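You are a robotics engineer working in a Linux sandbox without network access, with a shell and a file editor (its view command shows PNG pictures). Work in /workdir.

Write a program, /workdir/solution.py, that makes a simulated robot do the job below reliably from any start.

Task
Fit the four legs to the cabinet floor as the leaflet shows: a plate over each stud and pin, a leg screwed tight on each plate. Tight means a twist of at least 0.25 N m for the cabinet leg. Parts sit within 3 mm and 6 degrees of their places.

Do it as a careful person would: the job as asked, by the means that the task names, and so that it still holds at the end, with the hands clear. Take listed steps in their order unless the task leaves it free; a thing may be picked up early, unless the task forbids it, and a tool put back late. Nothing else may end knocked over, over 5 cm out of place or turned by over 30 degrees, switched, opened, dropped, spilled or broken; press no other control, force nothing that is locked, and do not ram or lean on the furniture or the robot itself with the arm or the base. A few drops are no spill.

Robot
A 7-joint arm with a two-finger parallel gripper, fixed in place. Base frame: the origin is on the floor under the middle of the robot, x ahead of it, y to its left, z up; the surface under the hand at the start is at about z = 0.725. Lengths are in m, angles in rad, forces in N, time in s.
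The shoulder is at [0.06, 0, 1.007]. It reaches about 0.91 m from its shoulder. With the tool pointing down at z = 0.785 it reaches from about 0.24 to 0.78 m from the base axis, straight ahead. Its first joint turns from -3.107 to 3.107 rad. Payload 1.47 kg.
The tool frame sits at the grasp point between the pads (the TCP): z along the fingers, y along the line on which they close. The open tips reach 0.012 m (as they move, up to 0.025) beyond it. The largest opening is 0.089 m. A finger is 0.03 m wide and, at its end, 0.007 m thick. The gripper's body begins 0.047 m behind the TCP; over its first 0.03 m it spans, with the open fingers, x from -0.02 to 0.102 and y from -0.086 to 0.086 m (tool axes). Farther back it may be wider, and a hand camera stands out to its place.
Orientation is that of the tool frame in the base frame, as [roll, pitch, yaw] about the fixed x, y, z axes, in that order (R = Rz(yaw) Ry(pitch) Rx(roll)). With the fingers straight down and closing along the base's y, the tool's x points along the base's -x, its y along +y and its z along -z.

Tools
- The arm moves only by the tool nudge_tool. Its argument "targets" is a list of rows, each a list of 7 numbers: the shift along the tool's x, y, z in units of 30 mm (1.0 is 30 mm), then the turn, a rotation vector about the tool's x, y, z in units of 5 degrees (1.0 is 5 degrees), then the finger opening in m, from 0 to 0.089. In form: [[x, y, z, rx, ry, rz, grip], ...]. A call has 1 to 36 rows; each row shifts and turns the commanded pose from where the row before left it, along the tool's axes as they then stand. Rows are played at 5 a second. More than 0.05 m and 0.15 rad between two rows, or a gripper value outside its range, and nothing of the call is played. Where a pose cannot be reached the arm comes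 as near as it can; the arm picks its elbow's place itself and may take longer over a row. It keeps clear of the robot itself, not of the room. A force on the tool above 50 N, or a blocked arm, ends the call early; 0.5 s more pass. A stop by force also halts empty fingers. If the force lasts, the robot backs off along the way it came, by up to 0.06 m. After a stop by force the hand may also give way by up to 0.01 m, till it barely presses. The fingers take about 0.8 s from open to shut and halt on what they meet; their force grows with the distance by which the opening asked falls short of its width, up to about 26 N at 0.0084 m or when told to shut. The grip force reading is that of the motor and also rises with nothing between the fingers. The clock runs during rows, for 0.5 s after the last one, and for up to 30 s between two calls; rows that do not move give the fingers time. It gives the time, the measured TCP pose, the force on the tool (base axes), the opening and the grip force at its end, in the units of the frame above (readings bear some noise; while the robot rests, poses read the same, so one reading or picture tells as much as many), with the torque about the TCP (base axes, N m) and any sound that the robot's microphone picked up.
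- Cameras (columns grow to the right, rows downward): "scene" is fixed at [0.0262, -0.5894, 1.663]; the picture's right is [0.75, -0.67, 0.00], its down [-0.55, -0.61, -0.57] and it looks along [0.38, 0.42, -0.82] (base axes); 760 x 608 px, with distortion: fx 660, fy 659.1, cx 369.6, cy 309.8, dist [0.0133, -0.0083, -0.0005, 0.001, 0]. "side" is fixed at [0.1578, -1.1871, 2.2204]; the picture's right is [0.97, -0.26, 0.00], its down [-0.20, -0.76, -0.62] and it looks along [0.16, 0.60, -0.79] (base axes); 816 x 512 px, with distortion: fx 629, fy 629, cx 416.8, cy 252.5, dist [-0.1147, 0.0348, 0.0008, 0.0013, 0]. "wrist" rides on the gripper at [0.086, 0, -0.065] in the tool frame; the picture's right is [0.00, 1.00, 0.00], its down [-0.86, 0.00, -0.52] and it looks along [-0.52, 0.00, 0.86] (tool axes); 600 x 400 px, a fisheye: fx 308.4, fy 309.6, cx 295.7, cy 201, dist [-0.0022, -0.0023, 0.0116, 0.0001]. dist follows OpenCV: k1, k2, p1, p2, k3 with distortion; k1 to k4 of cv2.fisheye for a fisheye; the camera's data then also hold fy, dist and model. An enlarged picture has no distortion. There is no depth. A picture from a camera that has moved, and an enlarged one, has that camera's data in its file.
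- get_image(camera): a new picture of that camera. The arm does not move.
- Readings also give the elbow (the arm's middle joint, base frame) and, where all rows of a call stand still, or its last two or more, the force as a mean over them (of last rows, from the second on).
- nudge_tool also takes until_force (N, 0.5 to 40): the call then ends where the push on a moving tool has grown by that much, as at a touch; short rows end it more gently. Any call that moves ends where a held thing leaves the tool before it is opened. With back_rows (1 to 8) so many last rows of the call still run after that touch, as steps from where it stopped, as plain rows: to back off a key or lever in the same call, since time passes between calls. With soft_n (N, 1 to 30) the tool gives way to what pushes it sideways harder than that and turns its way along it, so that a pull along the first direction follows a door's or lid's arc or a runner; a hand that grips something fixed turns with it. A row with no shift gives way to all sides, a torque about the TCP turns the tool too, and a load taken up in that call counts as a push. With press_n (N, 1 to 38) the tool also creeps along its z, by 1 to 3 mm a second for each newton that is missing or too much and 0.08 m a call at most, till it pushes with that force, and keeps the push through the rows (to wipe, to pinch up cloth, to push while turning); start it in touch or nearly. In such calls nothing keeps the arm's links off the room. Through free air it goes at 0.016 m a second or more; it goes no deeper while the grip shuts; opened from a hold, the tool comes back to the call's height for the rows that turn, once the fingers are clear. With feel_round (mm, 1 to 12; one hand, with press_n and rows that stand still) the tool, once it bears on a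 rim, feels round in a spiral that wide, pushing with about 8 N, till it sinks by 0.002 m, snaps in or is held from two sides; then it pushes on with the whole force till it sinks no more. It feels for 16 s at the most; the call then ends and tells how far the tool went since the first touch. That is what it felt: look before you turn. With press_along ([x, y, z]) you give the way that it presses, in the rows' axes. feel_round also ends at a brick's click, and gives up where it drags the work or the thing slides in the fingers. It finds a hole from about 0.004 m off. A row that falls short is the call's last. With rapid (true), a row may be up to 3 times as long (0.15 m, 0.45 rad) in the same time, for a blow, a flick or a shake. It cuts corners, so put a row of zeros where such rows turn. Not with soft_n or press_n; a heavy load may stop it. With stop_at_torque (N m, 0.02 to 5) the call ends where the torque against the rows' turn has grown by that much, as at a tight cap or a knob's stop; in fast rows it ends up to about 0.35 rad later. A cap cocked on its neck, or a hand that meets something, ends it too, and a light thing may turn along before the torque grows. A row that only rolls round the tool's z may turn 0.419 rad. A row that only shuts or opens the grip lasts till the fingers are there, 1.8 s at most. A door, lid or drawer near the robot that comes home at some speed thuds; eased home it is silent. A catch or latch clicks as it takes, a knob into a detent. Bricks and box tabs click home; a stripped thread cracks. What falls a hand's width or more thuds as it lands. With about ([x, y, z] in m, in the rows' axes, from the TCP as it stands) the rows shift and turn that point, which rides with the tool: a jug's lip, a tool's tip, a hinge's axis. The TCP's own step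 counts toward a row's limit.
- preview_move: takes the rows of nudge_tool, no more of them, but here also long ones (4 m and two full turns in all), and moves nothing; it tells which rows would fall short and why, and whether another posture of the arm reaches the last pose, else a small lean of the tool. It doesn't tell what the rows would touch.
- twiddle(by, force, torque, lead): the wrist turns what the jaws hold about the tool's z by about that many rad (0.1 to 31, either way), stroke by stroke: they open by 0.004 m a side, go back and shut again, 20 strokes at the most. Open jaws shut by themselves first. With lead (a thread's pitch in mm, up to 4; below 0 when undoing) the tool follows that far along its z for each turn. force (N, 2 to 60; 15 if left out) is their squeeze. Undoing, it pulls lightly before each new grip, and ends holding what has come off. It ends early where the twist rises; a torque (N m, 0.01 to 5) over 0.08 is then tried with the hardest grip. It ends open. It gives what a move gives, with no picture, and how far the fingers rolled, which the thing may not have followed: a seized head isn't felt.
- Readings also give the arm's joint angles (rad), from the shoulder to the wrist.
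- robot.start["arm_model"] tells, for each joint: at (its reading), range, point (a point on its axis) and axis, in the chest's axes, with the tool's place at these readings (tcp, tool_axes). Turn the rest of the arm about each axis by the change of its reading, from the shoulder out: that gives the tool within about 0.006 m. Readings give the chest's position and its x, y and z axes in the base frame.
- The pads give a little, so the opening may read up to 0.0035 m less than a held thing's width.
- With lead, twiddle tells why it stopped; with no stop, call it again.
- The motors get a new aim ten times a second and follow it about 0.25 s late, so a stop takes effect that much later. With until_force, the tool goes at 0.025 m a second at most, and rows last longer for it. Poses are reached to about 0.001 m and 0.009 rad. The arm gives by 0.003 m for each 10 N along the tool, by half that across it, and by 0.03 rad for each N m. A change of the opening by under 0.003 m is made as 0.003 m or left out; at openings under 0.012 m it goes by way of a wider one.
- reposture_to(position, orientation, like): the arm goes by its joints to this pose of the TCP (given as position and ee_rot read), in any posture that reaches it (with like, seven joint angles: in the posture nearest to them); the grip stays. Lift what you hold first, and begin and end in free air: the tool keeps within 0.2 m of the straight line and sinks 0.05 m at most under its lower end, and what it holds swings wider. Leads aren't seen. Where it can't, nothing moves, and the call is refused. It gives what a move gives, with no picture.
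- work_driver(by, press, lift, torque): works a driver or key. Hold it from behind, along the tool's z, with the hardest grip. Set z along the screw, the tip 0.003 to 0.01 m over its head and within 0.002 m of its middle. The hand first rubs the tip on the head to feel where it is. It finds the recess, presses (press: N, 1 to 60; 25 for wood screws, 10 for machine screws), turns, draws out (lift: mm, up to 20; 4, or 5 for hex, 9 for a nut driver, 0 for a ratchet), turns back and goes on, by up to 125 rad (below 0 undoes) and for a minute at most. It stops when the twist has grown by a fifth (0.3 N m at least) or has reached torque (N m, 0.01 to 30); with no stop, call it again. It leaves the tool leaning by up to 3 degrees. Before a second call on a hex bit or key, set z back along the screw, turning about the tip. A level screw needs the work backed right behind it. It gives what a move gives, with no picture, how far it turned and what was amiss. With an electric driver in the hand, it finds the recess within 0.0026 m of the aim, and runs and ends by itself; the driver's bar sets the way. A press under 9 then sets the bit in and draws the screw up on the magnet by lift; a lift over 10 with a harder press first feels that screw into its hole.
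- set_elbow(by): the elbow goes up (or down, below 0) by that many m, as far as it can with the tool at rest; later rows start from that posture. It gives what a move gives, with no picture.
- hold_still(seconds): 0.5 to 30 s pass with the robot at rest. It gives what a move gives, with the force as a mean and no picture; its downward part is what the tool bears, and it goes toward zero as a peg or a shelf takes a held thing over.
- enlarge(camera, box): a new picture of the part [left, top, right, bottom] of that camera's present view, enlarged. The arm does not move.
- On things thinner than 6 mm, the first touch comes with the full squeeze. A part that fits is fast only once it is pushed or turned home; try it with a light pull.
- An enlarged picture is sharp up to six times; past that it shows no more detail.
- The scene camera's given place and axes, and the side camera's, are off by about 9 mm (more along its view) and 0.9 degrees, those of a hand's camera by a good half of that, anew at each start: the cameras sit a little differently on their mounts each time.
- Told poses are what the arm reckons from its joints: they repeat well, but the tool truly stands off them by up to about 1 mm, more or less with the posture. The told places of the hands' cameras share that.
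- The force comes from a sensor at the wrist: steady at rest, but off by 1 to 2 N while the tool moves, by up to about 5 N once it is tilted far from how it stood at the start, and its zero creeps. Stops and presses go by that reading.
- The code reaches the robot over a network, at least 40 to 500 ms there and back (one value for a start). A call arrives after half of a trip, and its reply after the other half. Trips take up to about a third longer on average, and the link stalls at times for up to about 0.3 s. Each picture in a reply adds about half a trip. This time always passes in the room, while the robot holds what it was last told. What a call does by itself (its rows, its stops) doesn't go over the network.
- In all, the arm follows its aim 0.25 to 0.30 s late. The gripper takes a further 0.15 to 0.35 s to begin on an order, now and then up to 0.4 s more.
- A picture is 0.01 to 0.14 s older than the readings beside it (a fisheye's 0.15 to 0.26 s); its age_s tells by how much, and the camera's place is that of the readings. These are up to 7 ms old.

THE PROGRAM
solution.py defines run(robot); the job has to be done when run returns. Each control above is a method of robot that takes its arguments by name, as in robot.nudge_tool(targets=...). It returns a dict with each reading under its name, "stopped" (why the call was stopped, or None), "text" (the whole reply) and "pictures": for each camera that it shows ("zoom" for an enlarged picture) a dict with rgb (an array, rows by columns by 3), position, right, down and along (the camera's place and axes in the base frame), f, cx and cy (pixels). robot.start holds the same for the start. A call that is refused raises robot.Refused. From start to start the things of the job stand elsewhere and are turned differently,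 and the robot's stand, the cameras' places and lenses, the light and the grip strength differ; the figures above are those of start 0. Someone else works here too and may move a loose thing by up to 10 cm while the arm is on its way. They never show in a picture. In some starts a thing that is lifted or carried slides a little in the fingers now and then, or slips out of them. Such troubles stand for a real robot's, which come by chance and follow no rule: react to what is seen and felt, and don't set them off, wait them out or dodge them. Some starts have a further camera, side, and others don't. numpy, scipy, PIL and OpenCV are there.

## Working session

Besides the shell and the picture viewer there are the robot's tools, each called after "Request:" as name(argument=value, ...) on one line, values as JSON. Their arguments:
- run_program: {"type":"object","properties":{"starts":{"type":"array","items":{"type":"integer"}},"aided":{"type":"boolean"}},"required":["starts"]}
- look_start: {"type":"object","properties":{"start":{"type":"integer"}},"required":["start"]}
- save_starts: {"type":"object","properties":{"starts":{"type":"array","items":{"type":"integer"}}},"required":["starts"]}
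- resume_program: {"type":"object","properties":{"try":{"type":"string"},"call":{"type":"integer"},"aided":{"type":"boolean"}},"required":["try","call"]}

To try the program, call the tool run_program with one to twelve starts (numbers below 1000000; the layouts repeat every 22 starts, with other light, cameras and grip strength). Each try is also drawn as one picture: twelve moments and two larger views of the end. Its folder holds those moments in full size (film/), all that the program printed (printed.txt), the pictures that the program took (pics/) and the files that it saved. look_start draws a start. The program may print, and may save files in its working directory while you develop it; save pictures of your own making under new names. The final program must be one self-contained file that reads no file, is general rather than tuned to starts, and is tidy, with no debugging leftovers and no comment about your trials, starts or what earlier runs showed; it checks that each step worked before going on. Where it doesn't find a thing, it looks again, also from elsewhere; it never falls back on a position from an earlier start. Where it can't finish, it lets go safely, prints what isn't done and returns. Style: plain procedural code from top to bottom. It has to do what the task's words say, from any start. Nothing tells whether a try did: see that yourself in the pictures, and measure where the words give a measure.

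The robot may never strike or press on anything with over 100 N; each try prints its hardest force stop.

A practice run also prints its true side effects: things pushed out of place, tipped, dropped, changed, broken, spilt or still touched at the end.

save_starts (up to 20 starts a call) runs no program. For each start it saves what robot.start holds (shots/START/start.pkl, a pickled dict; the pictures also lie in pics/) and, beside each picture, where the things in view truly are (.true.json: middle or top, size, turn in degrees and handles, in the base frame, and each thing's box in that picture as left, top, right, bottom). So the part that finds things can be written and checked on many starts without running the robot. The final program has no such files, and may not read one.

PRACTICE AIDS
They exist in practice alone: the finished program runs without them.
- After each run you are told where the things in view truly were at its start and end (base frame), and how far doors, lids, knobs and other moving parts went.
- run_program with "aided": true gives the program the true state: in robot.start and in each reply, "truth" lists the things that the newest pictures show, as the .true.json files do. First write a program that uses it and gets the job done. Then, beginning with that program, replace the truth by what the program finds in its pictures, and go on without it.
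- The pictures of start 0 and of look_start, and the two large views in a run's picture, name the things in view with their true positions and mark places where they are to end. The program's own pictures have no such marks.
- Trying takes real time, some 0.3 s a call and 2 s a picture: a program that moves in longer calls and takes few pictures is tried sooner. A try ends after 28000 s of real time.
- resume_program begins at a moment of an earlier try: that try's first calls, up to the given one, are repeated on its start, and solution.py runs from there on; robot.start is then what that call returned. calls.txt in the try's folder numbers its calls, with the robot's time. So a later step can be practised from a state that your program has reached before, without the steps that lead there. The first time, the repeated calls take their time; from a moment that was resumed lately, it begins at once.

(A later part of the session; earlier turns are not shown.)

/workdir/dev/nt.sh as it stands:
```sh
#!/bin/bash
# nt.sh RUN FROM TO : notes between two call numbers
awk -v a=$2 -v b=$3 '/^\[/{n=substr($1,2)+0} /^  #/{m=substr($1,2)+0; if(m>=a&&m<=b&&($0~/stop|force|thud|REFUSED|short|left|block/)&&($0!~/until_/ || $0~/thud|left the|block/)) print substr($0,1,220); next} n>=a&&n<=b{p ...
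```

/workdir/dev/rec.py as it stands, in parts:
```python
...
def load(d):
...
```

Request:
run_program(starts=[63,66,67,68,69,70,71,72,73,74,75,76])

```text
start 63: the program ran to its end; ended at 1134 s after 321 calls; force stops 0; side effects: none; picture: runs/020_start63/film.png
truly, at the start (base frame, m): cabinet floor panel middle [0.48, 0.06, 0.747], turned -90.0 degrees; leg plate middle [0.371, 0.526, 0.731], turned 11.0 degrees; leg plate middle [0.399, 0.368, 0.731], turned -66.0 degrees; leg plate middle [0.311, -0.263, 0.731], turned 102.0 degrees; leg plate middle [0.424, -0.292, 0.731], turned -35.0 degrees; cabinet leg middle [0.561, 0.381, 0.749], turned -23.0 degrees; cabinet leg middle [0.533, -0.419, 0.749], turned 4.0 degrees; cabinet leg middle [0.588, -0.306, 0.749], turned -140.0 degrees; cabinet leg middle [0.512, 0.495, 0.749], turned -95.0 degrees
truly, at the end (base frame, m): cabinet floor panel middle [0.479, 0.059, 0.747], turned -90.0 degrees; leg plate middle [0.551, 0.265, 0.749], turned 90.0 degrees; leg plate middle [0.407, 0.264, 0.749], turned 90.0 degrees; leg plate middle [0.552, -0.146, 0.749], turned -90.0 degrees; leg plate middle [0.408, -0.146, 0.749], turned -90.0 degrees; cabinet leg middle [0.55, 0.25, 0.805], turned -86.0 degrees; cabinet leg middle [0.408, -0.131, 0.805], turned -133.0 degrees; cabinet leg middle [0.552, -0.13, 0.805], turned 50.0 degrees; cabinet leg middle [0.406, 0.249, 0.805], turned -123.0 degrees
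[321] All four legs are fitted and tight.

start 66: the program ran to its end; ended at 1081 s after 311 calls; force stops 0; side effects: none; picture: runs/020_start66/film.png
truly, at the start (base frame, m): cabinet floor panel middle [0.48, 0.01, 0.747], turned -90.0 degrees; leg plate middle [0.651, 0.293, 0.731], turned -1.0 degrees; leg plate middle [0.514, 0.366, 0.731], turned 56.0 degrees; leg plate middle [0.514, -0.316, 0.731], turned -122.0 degrees; leg plate middle [0.712, -0.262, 0.731], turned -133.0 degrees; cabinet leg middle [0.4, 0.436, 0.749], turned 103.0 degrees; cabinet leg middle [0.327, -0.408, 0.749], turned -129.0 degrees; cabinet leg middle [0.501, -0.499, 0.749], turned -101.0 degrees; cabinet leg middle [0.644, 0.422, 0.749], turned 162.0 degrees
truly, at the end (base frame, m): cabinet floor panel middle [0.478, 0.009, 0.747], turned -90.0 degrees; leg plate middle [0.552, 0.214, 0.749], turned 90.0 degrees; leg plate middle [0.407, 0.215, 0.749], turned 90.0 degrees; leg plate middle [0.55, -0.196, 0.749], turned -90.0 degrees; leg plate middle [0.406, -0.196, 0.749], turned -90.0 degrees; cabinet leg middle [0.407, 0.2, 0.805], turned 93.0 degrees; cabinet leg middle [0.406, -0.18, 0.805], turned -56.0 degrees; cabinet leg middle [0.55, -0.181, 0.805], turned 34.0 degrees; cabinet leg middle [0.551, 0.199, 0.805], turned -132.0 degrees; leaflet middle [0.793, 0.023, 0.858], turned -88.0 degrees
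[311] All four legs are fitted and tight.

start 67: the program ran to its end; ended at 1184 s after 359 calls; force stops 0; side effects: none; picture: runs/020_start67/film.png
truly, at the start (base frame, m): cabinet floor panel middle [0.504, -0.025, 0.747], turned -91.0 degrees; leg plate middle [0.571, 0.29, 0.731], turned 96.0 degrees; leg plate middle [0.48, 0.277, 0.731], turned 7.0 degrees; leg plate middle [0.393, -0.335, 0.731], turned 108.0 degrees; leg plate middle [0.629, -0.402, 0.731], turned -38.0 degrees; cabinet leg middle [0.697, 0.403, 0.749], turned 49.0 degrees; cabinet leg middle [0.393, -0.492, 0.749], turned 121.0 degrees; cabinet leg middle [0.762, -0.405, 0.749], turned 123.0 degrees; cabinet leg middle [0.391, 0.337, 0.749], turned -123.0 degrees
truly, at the end (base frame, m): cabinet floor panel middle [0.504, -0.026, 0.747], turned -91.0 degrees; leg plate middle [0.58, 0.178, 0.749], turned 89.0 degrees; leg plate middle [0.436, 0.18, 0.749], turned 89.0 degrees; leg plate middle [0.429, -0.231, 0.749], turned -91.0 degrees; leg plate middle [0.573, -0.233, 0.749], turned -91.0 degrees; cabinet leg middle [0.579, 0.162, 0.805], turned -105.0 degrees; cabinet leg middle [0.429, -0.215, 0.805], turned -125.0 degrees; cabinet leg middle [0.573, -0.218, 0.805], turned -62.0 degrees; cabinet leg middle [0.435, 0.165, 0.805], turned -90.0 degrees
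[136] Trouble: a leg isn't where it was.
[226] Trouble: the fingers missed the leg.
[359] All four legs are fitted and tight.

start 68: the program ran to its end; ended at 1126 s after 331 calls; force stops 0; side effects: none; picture: runs/020_start68/film.png
truly, at the start (base frame, m): cabinet floor panel middle [0.52, 0.021, 0.747], turned -91.0 degrees; leg plate middle [0.706, 0.3, 0.731], turned -72.0 degrees; leg plate middle [0.382, 0.346, 0.731], turned -145.0 degrees; leg plate middle [0.493, -0.296, 0.731], turned -158.0 degrees; leg plate middle [0.718, -0.349, 0.731], turned 109.0 degrees; cabinet leg middle [0.538, 0.348, 0.749], turned -77.0 degrees; cabinet leg middle [0.599, -0.271, 0.749], turned 166.0 degrees; cabinet leg middle [0.4, -0.433, 0.749], turned 128.0 degrees; cabinet leg middle [0.707, 0.112, 0.749], turned -91.0 degrees
truly, at the end (base frame, m): cabinet floor panel middle [0.52, 0.021, 0.747], turned -91.0 degrees; leg plate middle [0.596, 0.225, 0.749], turned 89.0 degrees; leg plate middle [0.451, 0.228, 0.749], turned 89.0 degrees; leg plate middle [0.444, -0.184, 0.749], turned -91.0 degrees; leg plate middle [0.588, -0.186, 0.749], turned -91.0 degrees; cabinet leg middle [0.595, 0.209, 0.805], turned -105.0 degrees; cabinet leg middle [0.588, -0.17, 0.805], turned 88.0 degrees; cabinet leg middle [0.444, -0.168, 0.805], turned -113.0 degrees; cabinet leg middle [0.451, 0.212, 0.805], turned -102.0 degrees
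[331] All four legs are fitted and tight.

start 69: the program ran to its end; ended at 1026 s after 289 calls; force stops 0; side effects: none; picture: runs/020_start69/film.png
truly, at the start (base frame, m): cabinet floor panel middle [0.487, -0.021, 0.747], turned -82.0 degrees; leg plate middle [0.7, 0.252, 0.731], turned 170.0 degrees; leg plate middle [0.429, 0.281, 0.731], turned -176.0 degrees; leg plate middle [0.385, -0.399, 0.731], turned 30.0 degrees; leg plate middle [0.575, -0.346, 0.731], turned -159.0 degrees; cabinet leg middle [0.433, 0.414, 0.749], turned 89.0 degrees; cabinet leg middle [0.555, -0.5, 0.749], turned -51.0 degrees; cabinet leg middle [0.729, -0.354, 0.749], turned 167.0 degrees; cabinet leg middle [0.57, 0.398, 0.749], turned 93.0 degrees
truly, at the end (base frame, m): cabinet floor panel middle [0.486, -0.022, 0.747], turned -82.0 degrees; leg plate middle [0.387, 0.173, 0.749], turned 97.0 degrees; leg plate middle [0.53, 0.192, 0.749], turned 98.0 degrees; leg plate middle [0.443, -0.235, 0.749], turned -82.0 degrees; leg plate middle [0.585, -0.215, 0.749], turned -82.0 degrees; cabinet leg middle [0.389, 0.157, 0.805], turned -80.0 degrees; cabinet leg middle [0.44, -0.22, 0.805], turned -125.0 degrees; cabinet leg middle [0.583, -0.2, 0.805], turned 93.0 degrees; cabinet leg middle [0.531, 0.176, 0.805], turned -81.0 degrees; leaflet middle [0.784, -0.038, 0.858], turned -83.0 degrees
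[289] All four legs are fitted and tight.

start 70: the program ran to its end; ended at 1109 s after 347 calls; force stops 0; side effects: none; picture: runs/020_start70/film.png
truly, at the start (base frame, m): cabinet floor panel middle [0.499, -0.014, 0.747], turned -92.0 degrees; leg plate middle [0.756, 0.158, 0.731], turned 9.0 degrees; leg plate middle [0.475, 0.429, 0.731], turned 156.0 degrees; leg plate middle [0.389, -0.328, 0.731], turned 61.0 degrees; leg plate middle [0.501, -0.35, 0.731], turned -172.0 degrees; cabinet leg middle [0.495, 0.296, 0.749], turned -163.0 degrees; cabinet leg middle [0.465, -0.462, 0.749], turned 107.0 degrees; cabinet leg middle [0.7, -0.466, 0.749], turned 159.0 degrees; cabinet leg middle [0.603, 0.342, 0.749], turned -84.0 degrees; leaflet middle [0.831, -0.132, 0.858], turned -89.0 degrees
truly, at the end (base frame, m): cabinet floor panel middle [0.496, -0.014, 0.747], turned -92.0 degrees; leg plate middle [0.576, 0.189, 0.749], turned 88.0 degrees; leg plate middle [0.432, 0.193, 0.749], turned 88.0 degrees; leg plate middle [0.418, -0.217, 0.749], turned -92.0 degrees; leg plate middle [0.562, -0.221, 0.749], turned -92.0 degrees; cabinet leg middle [0.431, 0.178, 0.805], turned 86.0 degrees; cabinet leg middle [0.562, -0.206, 0.805], turned 67.0 degrees; cabinet leg middle [0.418, -0.202, 0.805], turned -96.0 degrees; cabinet leg middle [0.575, 0.173, 0.805], turned -77.0 degrees; leaflet middle [0.831, -0.132, 0.858], turned -89.0 degrees
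[92] Trouble: a plate slipped out of the fingers.
[347] All four legs are fitted and tight.

start 71: the program ran to its end; ended at 1098 s after 308 calls; force stops 0; side effects: none; picture: runs/020_start71/film.png
truly, at the start (base frame, m): cabinet floor panel middle [0.561, -0.093, 0.747], turned 91.0 degrees; leg plate middle [0.524, 0.237, 0.731], turned -34.0 degrees; leg plate middle [0.389, 0.219, 0.731], turned -161.0 degrees; leg plate middle [0.41, -0.478, 0.731], turned -97.0 degrees; leg plate middle [0.644, -0.536, 0.731], turned -88.0 degrees; cabinet leg middle [0.45, 0.379, 0.749], turned 84.0 degrees; cabinet leg middle [0.528, -0.475, 0.749], turned 122.0 degrees; cabinet leg middle [0.373, -0.323, 0.749], turned -60.0 degrees; cabinet leg middle [0.579, 0.416, 0.749], turned 50.0 degrees
truly, at the end (base frame, m): cabinet floor panel middle [0.56, -0.094, 0.747], turned 91.0 degrees; leg plate middle [0.484, 0.11, 0.749], turned 91.0 degrees; leg plate middle [0.627, 0.113, 0.749], turned 91.0 degrees; leg plate middle [0.492, -0.301, 0.749], turned -89.0 degrees; leg plate middle [0.637, -0.298, 0.749], turned -89.0 degrees; cabinet leg middle [0.483, 0.094, 0.805], turned -90.0 degrees; cabinet leg middle [0.636, -0.282, 0.805], turned 114.0 degrees; cabinet leg middle [0.492, -0.286, 0.805], turned -51.0 degrees; cabinet leg middle [0.627, 0.097, 0.805], turned -89.0 degrees; leaflet middle [0.851, -0.136, 0.858], turned -85.0 degrees
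[308] All four legs are fitted and tight.

start 72: the program ran to its end; ended at 1173 s after 314 calls; force stops 0; side effects: none; picture: runs/020_start72/film.png
truly, at the start (base frame, m): cabinet floor panel middle [0.514, 0.002, 0.747], turned -87.0 degrees; leg plate middle [0.502, 0.536, 0.731], turned 26.0 degrees; leg plate middle [0.419, 0.332, 0.731], turned 168.0 degrees; leg plate middle [0.457, -0.308, 0.731], turned -156.0 degrees; leg plate middle [0.616, -0.306, 0.731], turned 180.0 degrees; cabinet leg middle [0.617, 0.325, 0.749], turned 135.0 degrees; cabinet leg middle [0.54, -0.485, 0.749], turned -85.0 degrees; cabinet leg middle [0.668, -0.462, 0.749], turned -153.0 degrees; cabinet leg middle [0.655, 0.506, 0.749], turned -176.0 degrees; leaflet middle [0.802, -0.036, 0.858], turned -87.0 degrees
truly, at the end (base frame, m): cabinet floor panel middle [0.514, 0.002, 0.747], turned -87.0 degrees; leg plate middle [0.577, 0.21, 0.749], turned 93.0 degrees; leg plate middle [0.433, 0.204, 0.749], turned 93.0 degrees; leg plate middle [0.452, -0.206, 0.749], turned -87.0 degrees; leg plate middle [0.596, -0.2, 0.749], turned -87.0 degrees; cabinet leg middle [0.578, 0.195, 0.805], turned -82.0 degrees; cabinet leg middle [0.451, -0.191, 0.805], turned 67.0 degrees; cabinet leg middle [0.595, -0.185, 0.805], turned -102.0 degrees; cabinet leg middle [0.434, 0.188, 0.805], turned -109.0 degrees
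[314] All four legs are fitted and tight.

start 73: the program ran to its end; ended at 1260 s after 390 calls; force stops 0; side effects: none; picture: runs/020_start73/film.png
truly, at the start (base frame, m): cabinet floor panel middle [0.523, 0.002, 0.747], turned -84.0 degrees; leg plate middle [0.452, 0.46, 0.731], turned -97.0 degrees; leg plate middle [0.553, 0.315, 0.731], turned 175.0 degrees; leg plate middle [0.326, -0.303, 0.731], turned 169.0 degrees; leg plate middle [0.665, -0.343, 0.731], turned -74.0 degrees; cabinet leg middle [0.312, 0.374, 0.749], turned -134.0 degrees; cabinet leg middle [0.438, -0.434, 0.749], turned 134.0 degrees; cabinet leg middle [0.532, -0.314, 0.749], turned 18.0 degrees; cabinet leg middle [0.557, 0.431, 0.749], turned -142.0 degrees; leaflet middle [0.81, -0.021, 0.858], turned -83.0 degrees
truly, at the end (base frame, m): cabinet floor panel middle [0.521, 0.002, 0.747], turned -83.0 degrees; leg plate middle [0.427, 0.198, 0.749], turned 96.0 degrees; leg plate middle [0.57, 0.215, 0.749], turned 96.0 degrees; leg plate middle [0.474, -0.211, 0.749], turned -84.0 degrees; leg plate middle [0.616, -0.194, 0.749], turned -83.0 degrees; cabinet leg middle [0.428, 0.183, 0.805], turned 74.0 degrees; cabinet leg middle [0.614, -0.179, 0.805], turned -91.0 degrees; cabinet leg middle [0.471, -0.195, 0.805], turned -110.0 degrees; cabinet leg middle [0.571, 0.199, 0.805], turned 106.0 degrees; leaflet middle [0.81, -0.021, 0.858], turned -83.0 degrees
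[29] Trouble: the fingers missed the plate.
[88] Trouble: a plate slipped out of the fingers.
[109] Trouble: a plate slipped out of the fingers.
[229] Trouble: a leg isn't where it was.
[390] All four legs are fitted and tight.

start 74: the program ran to its end; ended at 1056 s after 315 calls; force stops 0; side effects: none; picture: runs/020_start74/film.png
truly, at the start (base frame, m): cabinet floor panel middle [0.539, 0.125, 0.747], turned -85.0 degrees; leg plate middle [0.401, 0.435, 0.731], turned -142.0 degrees; leg plate middle [0.35, 0.553, 0.731], turned 174.0 degrees; leg plate middle [0.323, -0.089, 0.731], turned 172.0 degrees; leg plate middle [0.709, -0.196, 0.731], turned 16.0 degrees; cabinet leg middle [0.463, 0.586, 0.749], turned -98.0 degrees; cabinet leg middle [0.713, -0.314, 0.749], turned -51.0 degrees; cabinet leg middle [0.526, -0.222, 0.749], turned 151.0 degrees; cabinet leg middle [0.569, 0.533, 0.749], turned 105.0 degrees; leaflet middle [0.829, 0.102, 0.858], turned -84.0 degrees
truly, at the end (base frame, m): cabinet floor panel middle [0.537, 0.124, 0.747], turned -85.0 degrees; leg plate middle [0.447, 0.322, 0.749], turned 95.0 degrees; leg plate middle [0.59, 0.336, 0.749], turned 95.0 degrees; leg plate middle [0.484, -0.088, 0.749], turned -85.0 degrees; leg plate middle [0.627, -0.075, 0.749], turned -84.0 degrees; cabinet leg middle [0.448, 0.306, 0.805], turned 92.0 degrees; cabinet leg middle [0.626, -0.059, 0.805], turned -132.0 degrees; cabinet leg middle [0.482, -0.072, 0.805], turned -86.0 degrees; cabinet leg middle [0.591, 0.32, 0.805], turned 115.0 degrees
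[315] All four legs are fitted and tight.

start 75: the program ran to its end; ended at 1063 s after 290 calls; force stops 0; side effects: none; picture: runs/020_start75/film.png
truly, at the start (base frame, m): cabinet floor panel middle [0.45, 0.044, 0.747], turned -90.0 degrees; leg plate middle [0.656, 0.394, 0.731], turned 117.0 degrees; leg plate middle [0.637, 0.243, 0.731], turned -106.0 degrees; leg plate middle [0.526, -0.304, 0.731], turned -24.0 degrees; leg plate middle [0.642, -0.313, 0.731], turned 72.0 degrees; cabinet leg middle [0.508, 0.38, 0.749], turned 50.0 degrees; cabinet leg middle [0.425, -0.473, 0.749], turned 145.0 degrees; cabinet leg middle [0.364, -0.292, 0.749], turned 98.0 degrees; cabinet leg middle [0.502, 0.549, 0.749], turned 75.0 degrees
truly, at the end (base frame, m): cabinet floor panel middle [0.446, 0.043, 0.747], turned -90.0 degrees; leg plate middle [0.373, 0.248, 0.749], turned 90.0 degrees; leg plate middle [0.517, 0.249, 0.749], turned 90.0 degrees; leg plate middle [0.519, -0.162, 0.749], turned -89.0 degrees; leg plate middle [0.375, -0.164, 0.749], turned -89.0 degrees; cabinet leg middle [0.517, 0.233, 0.805], turned -45.0 degrees; cabinet leg middle [0.519, -0.147, 0.805], turned -94.0 degrees; cabinet leg middle [0.375, -0.148, 0.805], turned -8.0 degrees; cabinet leg middle [0.373, 0.232, 0.805], turned 123.0 degrees; leaflet middle [0.82, 0.017, 0.858], turned -85.0 degrees
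[290] All four legs are fitted and tight.

start 76: the program ran to its end; ended at 1206 s after 388 calls; force stops 0; side effects: none; picture: runs/020_start76/film.png
truly, at the start (base frame, m): cabinet floor panel middle [0.448, -0.038, 0.747], turned -93.0 degrees; leg plate middle [0.654, 0.25, 0.731], turned 176.0 degrees; leg plate middle [0.34, 0.282, 0.731], turned 163.0 degrees; leg plate middle [0.354, -0.351, 0.731], turned -165.0 degrees; leg plate middle [0.473, -0.384, 0.731], turned 9.0 degrees; cabinet leg middle [0.553, 0.331, 0.749], turned 65.0 degrees; cabinet leg middle [0.357, -0.532, 0.749], turned -98.0 degrees; cabinet leg middle [0.602, -0.474, 0.749], turned -127.0 degrees; cabinet leg middle [0.718, 0.41, 0.749], turned 175.0 degrees; leaflet middle [0.725, -0.083, 0.858], turned -93.0 degrees
truly, at the end (base frame, m): cabinet floor panel middle [0.445, -0.041, 0.747], turned -93.0 degrees; leg plate middle [0.529, 0.161, 0.749], turned 87.0 degrees; leg plate middle [0.385, 0.169, 0.749], turned 87.0 degrees; leg plate middle [0.362, -0.242, 0.749], turned -93.0 degrees; leg plate middle [0.506, -0.25, 0.749], turned -93.0 degrees; cabinet leg middle [0.527, 0.145, 0.805], turned -85.0 degrees; cabinet leg middle [0.363, -0.226, 0.805], turned -138.0 degrees; cabinet leg middle [0.507, -0.234, 0.805], turned 75.0 degrees; cabinet leg middle [0.384, 0.153, 0.805], turned -87.0 degrees
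[69] Trouble: a plate slipped out of the fingers.
[130] Trouble: a plate slipped out of the fingers.
[388] All four legs are fitted and tight.
```

```bash
cd /workdir/dev; export OMP_NUM_THREADS=1 OPENBLAS_NUM_THREADS=1 PYTHONPATH=/workdir/dev:$PYTHONPATH; cat > t_audit.py <<'E'
import sys,glob,collections,re; from rec import load; import numpy as np
for d in sorted(glob.glob(f'../runs/{sys.argv[1]}_*')):
    L=load(d); tw=[r for n,k,r,t in L if n=='twiddle']
    F=[(np.linalg.norm(r['wrist_force']),i,t) for i,(n,k,r,t) in enumerate(L) if 'wrist_force' in r]
    snd=[(i,l[:60]) for i,(n,k,r,t) in enumerate(L) for l in r['text'].split('\n') if re.search('sound|thud|crack|heard',l)]
    print(d[-7:],'tight',sum('rose to the torque' in (r['stopped'] or '') and r['fingers rolled']<0.5 for r in tw),'of',len(tw),'calls; maxF %.0f #%d %s'%max(F),'repost',sum(n=='reposture_to' for n,*_ in L),snd[:4])
print(tw[-2]['text']); print(tw[-1]['text'])
E
python t_audit.py 020; python stats.py 020 2>&1 | tail -15 | cut -c1-220
```

```text
start63 tight 4 of 12 calls; maxF 9 #66 mount repost 0 []
start66 tight 4 of 13 calls; maxF 3 #284 set_down repost 0 []
start67 tight 4 of 12 calls; maxF 8 #112 mount repost 1 []
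start68 tight 4 of 12 calls; maxF 10 #79 mount repost 0 []
start69 tight 4 of 12 calls; maxF 2 #213 set_down repost 0 []
start70 tight 4 of 12 calls; maxF 10 #78 mount repost 0 []
start71 tight 4 of 12 calls; maxF 9 #121 mount repost 0 []
start72 tight 4 of 12 calls; maxF 2 #175 take repost 1 []
start73 tight 4 of 12 calls; maxF 2 #302 set_down repost 0 []
start74 tight 4 of 12 calls; maxF 2 #176 take repost 0 []
start75 tight 4 of 12 calls; maxF 7 #39 mount repost 0 []
start76 tight 4 of 12 calls; maxF 2 #349 set_down repost 0 []
time_s: 1187.5
position: [0.3833, 0.1528, 0.852]
ee_rot: [-3.138, 0.005, -0.054]
wrist_force: [-0.5, 0.2, -0.4]
mean force: [-0.52, 0.2, -0.38]
wrist_torque: [-0.03, -0.09, -0.02]
opening: 0.0724
grip_force: 0.1
joint angles: [0.239, -0.188, 0.204, 2.602, 0.065, 0.726, 0.443]
elbow: [0.053, 0.0089, 1.3038]
chest position: [0.0, 0.0001, 1.007]
chest axes: [[1.0, 0.0, 0.0], [0.0, 1.0, 0.0], [0.0, 0.0, 1.0]]
fingers rolled: 7.802
strokes: 5
stopped: the twist at the wrist rose to the torque asked for
time_s: 1200.9
position: [0.3833, 0.1528, 0.8522]
ee_rot: [-3.142, 0.003, -0.08]
wrist_force: [-0.6, 0.2, -0.1]
mean force: [-0.5, 0.3, -0.16]
wrist_torque: [-0.04, -0.1, -0.01]
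opening: 0.0731
grip_force: 0.1
joint angles: [0.236, -0.188, 0.209, 2.602, 0.061, 0.728, 0.475]
elbow: [0.053, 0.0099, 1.304]
chest position: [0.0, 0.0001, 1.007]
chest axes: [[1.0, 0.0, 0.0], [0.0, 1.0, 0.0], [0.0, 0.0, 1.0]]
fingers rolled: 0.0
strokes: 2
stopped: the twist at the wrist rose to the torque asked for
mounts 99 lowerings 100
fit_plate 48 min [-0.8  -0.9  -1.2   0.    0.74] mean [ 0.29 -0.07 -0.23  0.01  0.77] max [1.1  1.   1.3  0.03 0.81]
fit_leg 48 min [-3.4  -1.3  -2.7   0.    0.52] mean [-1.18  0.19 -0.99  0.    0.62] max [-0.   2.1  1.4  0.   0.7]
hand_plate 60 min [0.73] mean [0.84] max [0.88]
hand_leg 113 min [0.06] mean [0.86] max [0.94]
centre 100 min [-0.5 -0.8] mean [ 0.05 -0.04] max [0.9 0.7]
left_plate 52 min [ 3.2 -0.2 -0.7] mean [6.13 0.35 0.  ] max [31.5  1.   1.6]
left_leg 48 min [ 9.8 -0.7 -1. ] mean [10.83 -0.17  0.09] max [12.8  0.5  0.8]
pull 48 min [-8.] mean [-7.98] max [-7.7]
look 172 min [0.55] mean [0.75] max [0.86]
cal 24 min [0.19] mean [0.45] max [0.87]
seatscore 100 min [0.5] mean [0.64] max [0.72]
```

View /workdir/runs/020_start73/film.png

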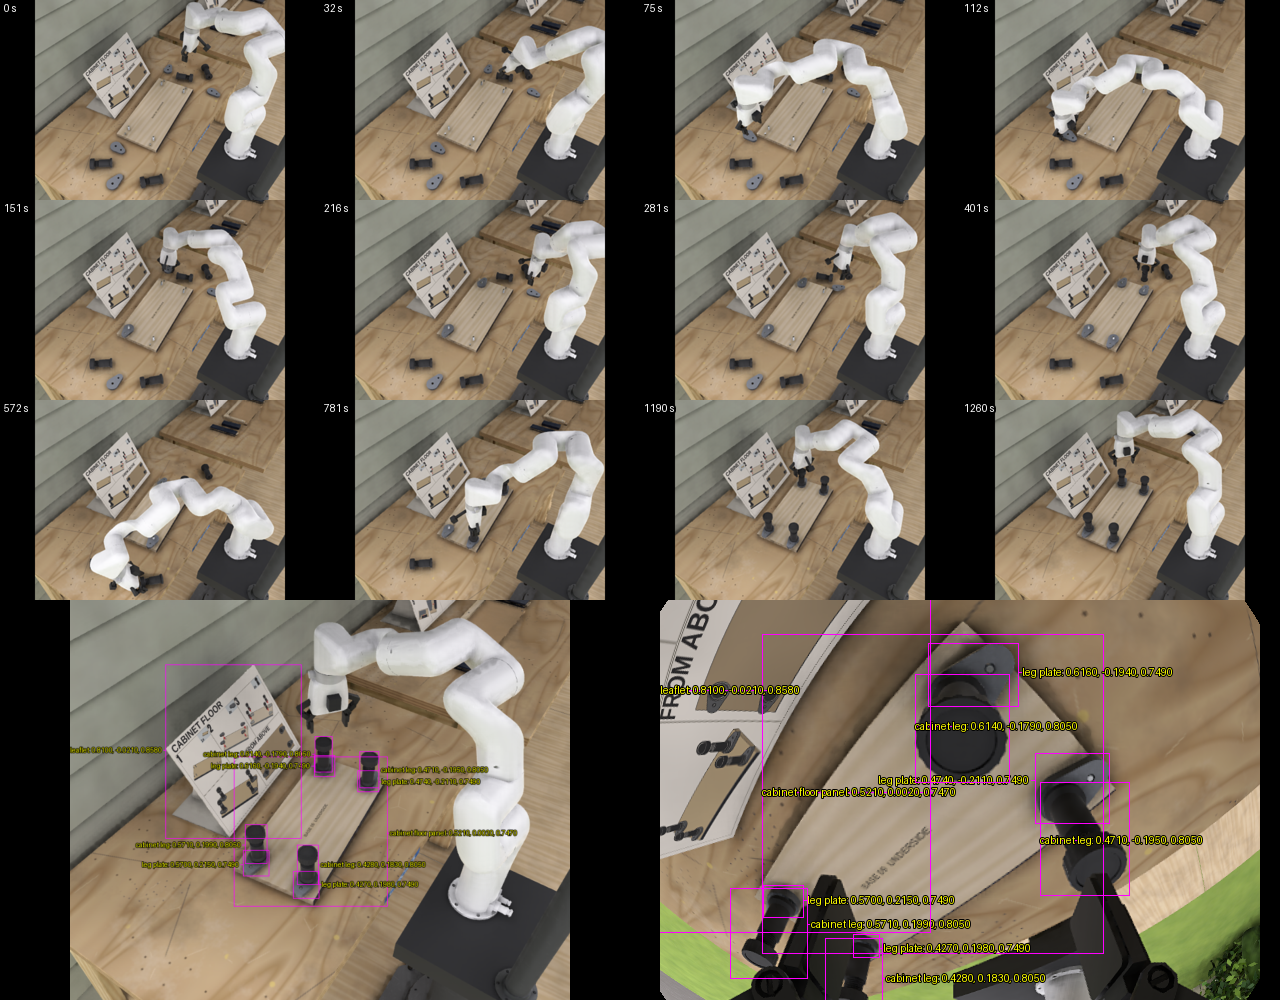

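```bash
cd /workdir/dev; grep -H "look_in_hand False" ../runs/0{18,19,20}*/notes.txt | cut -c1-200; grep -H "look_in_hand True" ../runs/0{18,19,20}*/notes.txt | awk '{f=$(NF-1); if (f<0.7) print}' | cut -c1-200; ./nt.sh 020_start67 220 230 | cut -c1-170; grep "#22[3-6] " ../runs/020_start67/notes.txt | cut -c1-220
```

```text
../runs/019_start45/notes.txt:[115 222s] look_in_hand True [-68.8   1.2  72.8] x[68.1 -0.8 73.3] z[ 73.3  -1.4 -68.1] found 0.10 cpu3.6
../runs/020_start67/notes.txt:[128 646s] look_in_hand True [-81.7   0.6  46.2] x[40.7  2.3 91.3] z[ 91.4  -0.2 -40.7] found 0.06 cpu3.5
../runs/020_start73/notes.txt:[222 1382s] look_in_hand True [-55.2  -0.8  81.3] x[78.4  3.2 61.9] z[ 62.    0.7 -78.5] found 0.39 cpu1.6
[221 1712s] look_at_part leg [ 761.8 -406. 748.8] ax[ 54. -84.1 3.6] s0.61 found 0.67
[223 1722s] feel_to left 0.3 xy [-0.6 -0.8] F[0.9, -0.3, -0.6]
[224 1724s] feel_to left -0.5 xy [0.2 0.5] F[0.7, -0.3, -0.3]
[226 1729s] PRINT Trouble: the fingers missed the leg.
[226 1729s] > get_clear
  #223 nudge_t target=10,until_=7 t=689.5 p=[0.7531, -0.3942, 0.7705] F=[0.9, -0.3, -0.6] o=0.0597 q=[-0.4, 1.2, -0.1, 0.9, -0.3, 0.7, -2.4]   (6s)
  #224 nudge_t target=5,until_=7 t=691.2 p=[0.7539, -0.3929, 0.7577] F=[0.7, -0.3, -0.3] o=0.0597 q=[-0.4, 1.2, -0.1, 0.8, -0.3, 0.7, -2.4]   (3s)
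  #225 nudge_t target=2 t=692.8 p=[0.7539, -0.393, 0.758] F=[0.7, -0.5, -0.1] o=0.0224 q=[-0.4, 1.2, -0.1, 0.8, -0.3, 0.7, -2.4]   (3s)
  #226 nudge_t target=2 t=694.4 p=[0.7539, -0.393, 0.758] F=[0.8, -0.2, -0.3] o=0.0597 q=[-0.4, 1.2, -0.1, 0.8, -0.3, 0.7, -2.4]   (2s)
```

```bash
cd /workdir/dev; ./nt.sh 020_start67 130 152 | grep -v "> \|feel_to" | cut -c1-150; ./nt.sh 020_start67 227 245 | grep -v "> \|feel_to" | cut -c1-150 | head -6; echo;  ./nt.sh 020_start73 22 42 | grep -v "> \|^ leg" | cut -c1-150;  ./nt.sh 020_start73 220 243 | grep -v "> \|feel_to" | cut -c1-150
```

```text
[136 693s] look_at_part None found 0.79
[136 693s] PRINT Trouble: a leg isn't where it was.
[147 731s] survey panel [507.3 -23.9 743. ] rv[-0. 0. 88.9] leaflet [717.5 125. 725. ] rv[ 0. 0. -13.8]
 leg [ 765.6 -407.8 748.8] ax[ 54.2 -84. 3.6] s0.71
 leg [375.5 353.4 775. ] ax[ 0. 0. 100.] s0.70
 leg [ 395.6 -494.1 748.8] ax[ 50.4 -86.3 3.6] s0.56
 leg [700.1 403.8 748.8] ax[-66.4 -74.7 3.6] s0.54
[150 755s] look_at_part leg [374.5 351.5 775. ] ax[ 0. -0. 100.] s0.63 found 0.77
[237 1770s] survey panel [507.2 -24.7 743. ] rv[-0. 0. 88.8] leaflet [717.5 125. 725. ] rv[ 0. 0. -13.8]
 leg [ 780.5 -338.6 748.8] ax[98.5 17.1 3.6] s0.65
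 leg [ 395.5 -493.3 748.8] ax[ 50.5 -86.2 3.6] s0.62
[239 1784s] look_at_part leg [ 777.9 -336.6 748.8] ax[98.6 16.2 3.6] s0.55 found 0.61

[22 151s] solve_mount misfit 0.24 [ 471.9 -194.8 743. ] rv[ 0. 0. -83.5]
[22 151s] solve_mount misfit 0.24 [ 471.9 -194.8 743. ] rv[ 0. 0. -83.5]
[22 151s] calibrate True [-2.9 -4.3 -0.8 0.9 -1.9 2.1]
[22 157s] survey panel [523.8 2.2 743. ] rv[-0. 0. 96.4] leaflet [720. -35. 725.] rv[0. 0. 6.9]
 plate [ 327. -303.1 731. ] ax[-98.4 17.9 0. ] s0.81
 plate [451.8 461.9 731. ] ax[-12.6 -99.2 -0. ] s0.78
 plate [553.7 316.3 731. ] ax[-99.6 8.5 -0. ] s0.72
 plate [ 666.5 -343.2 731. ] ax[ 28.5 -95.9 0. ] s0.72
[24 170s] look_at_part plate [552.7 315.1 731. ] ax[-99.6 8.6 -0. ] s0.80 found 0.87
[26 175s] feel_to left -0.6 xy [ 0.4 -0.3] F[0.2, -0.3, -0.2]
[27 176s] feel_to left -0.2 xy [ 0.6 -0.7] F[0.2, -0.2, -0.2]
[29 181s] PRINT Trouble: the fingers missed the plate.
[40 224s] survey panel [524.3 2.1 743. ] rv[-0. 0. 96.4] leaflet [720. -32.5 725. ] rv[0. 0. 6.9]
 plate [ 326.5 -303.1 731. ] ax[-98.3 18.2 0. ] s0.81
 plate [452.3 461.8 731. ] ax[-12.5 -99.2 -0. ] s0.76
 plate [633.9 282.2 731. ] ax[-99.4 10.7 -0. ] s0.74
 plate [ 667. -343. 731.] ax[ 27.8 -96.1 0. ] s0.69
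[222 1382s] look_in_hand True [-55.2 -0.8 81.3] x[78.4 3.2 61.9] z[ 62. 0.7 -78.5] found 0.39
[229 1422s] look_at_part None found 0.90
[229 1422s] PRINT Trouble: a leg isn't where it was.
[243 1472s] survey panel [523.6 1.9 743. ] rv[-0. 0. 96.3] leaflet [720. -35. 725.] rv[0. 0. 6.9]
 leg [ 439.4 -434.9 748.8] ax[ 69. -72.3 3.6] s0.76
 leg [558. 432.6 748.8] ax[78.5 61.9 3.6] s0.73
 leg [300.6 397.1 775. ] ax[ 0. -0. 100.] s0.71
```

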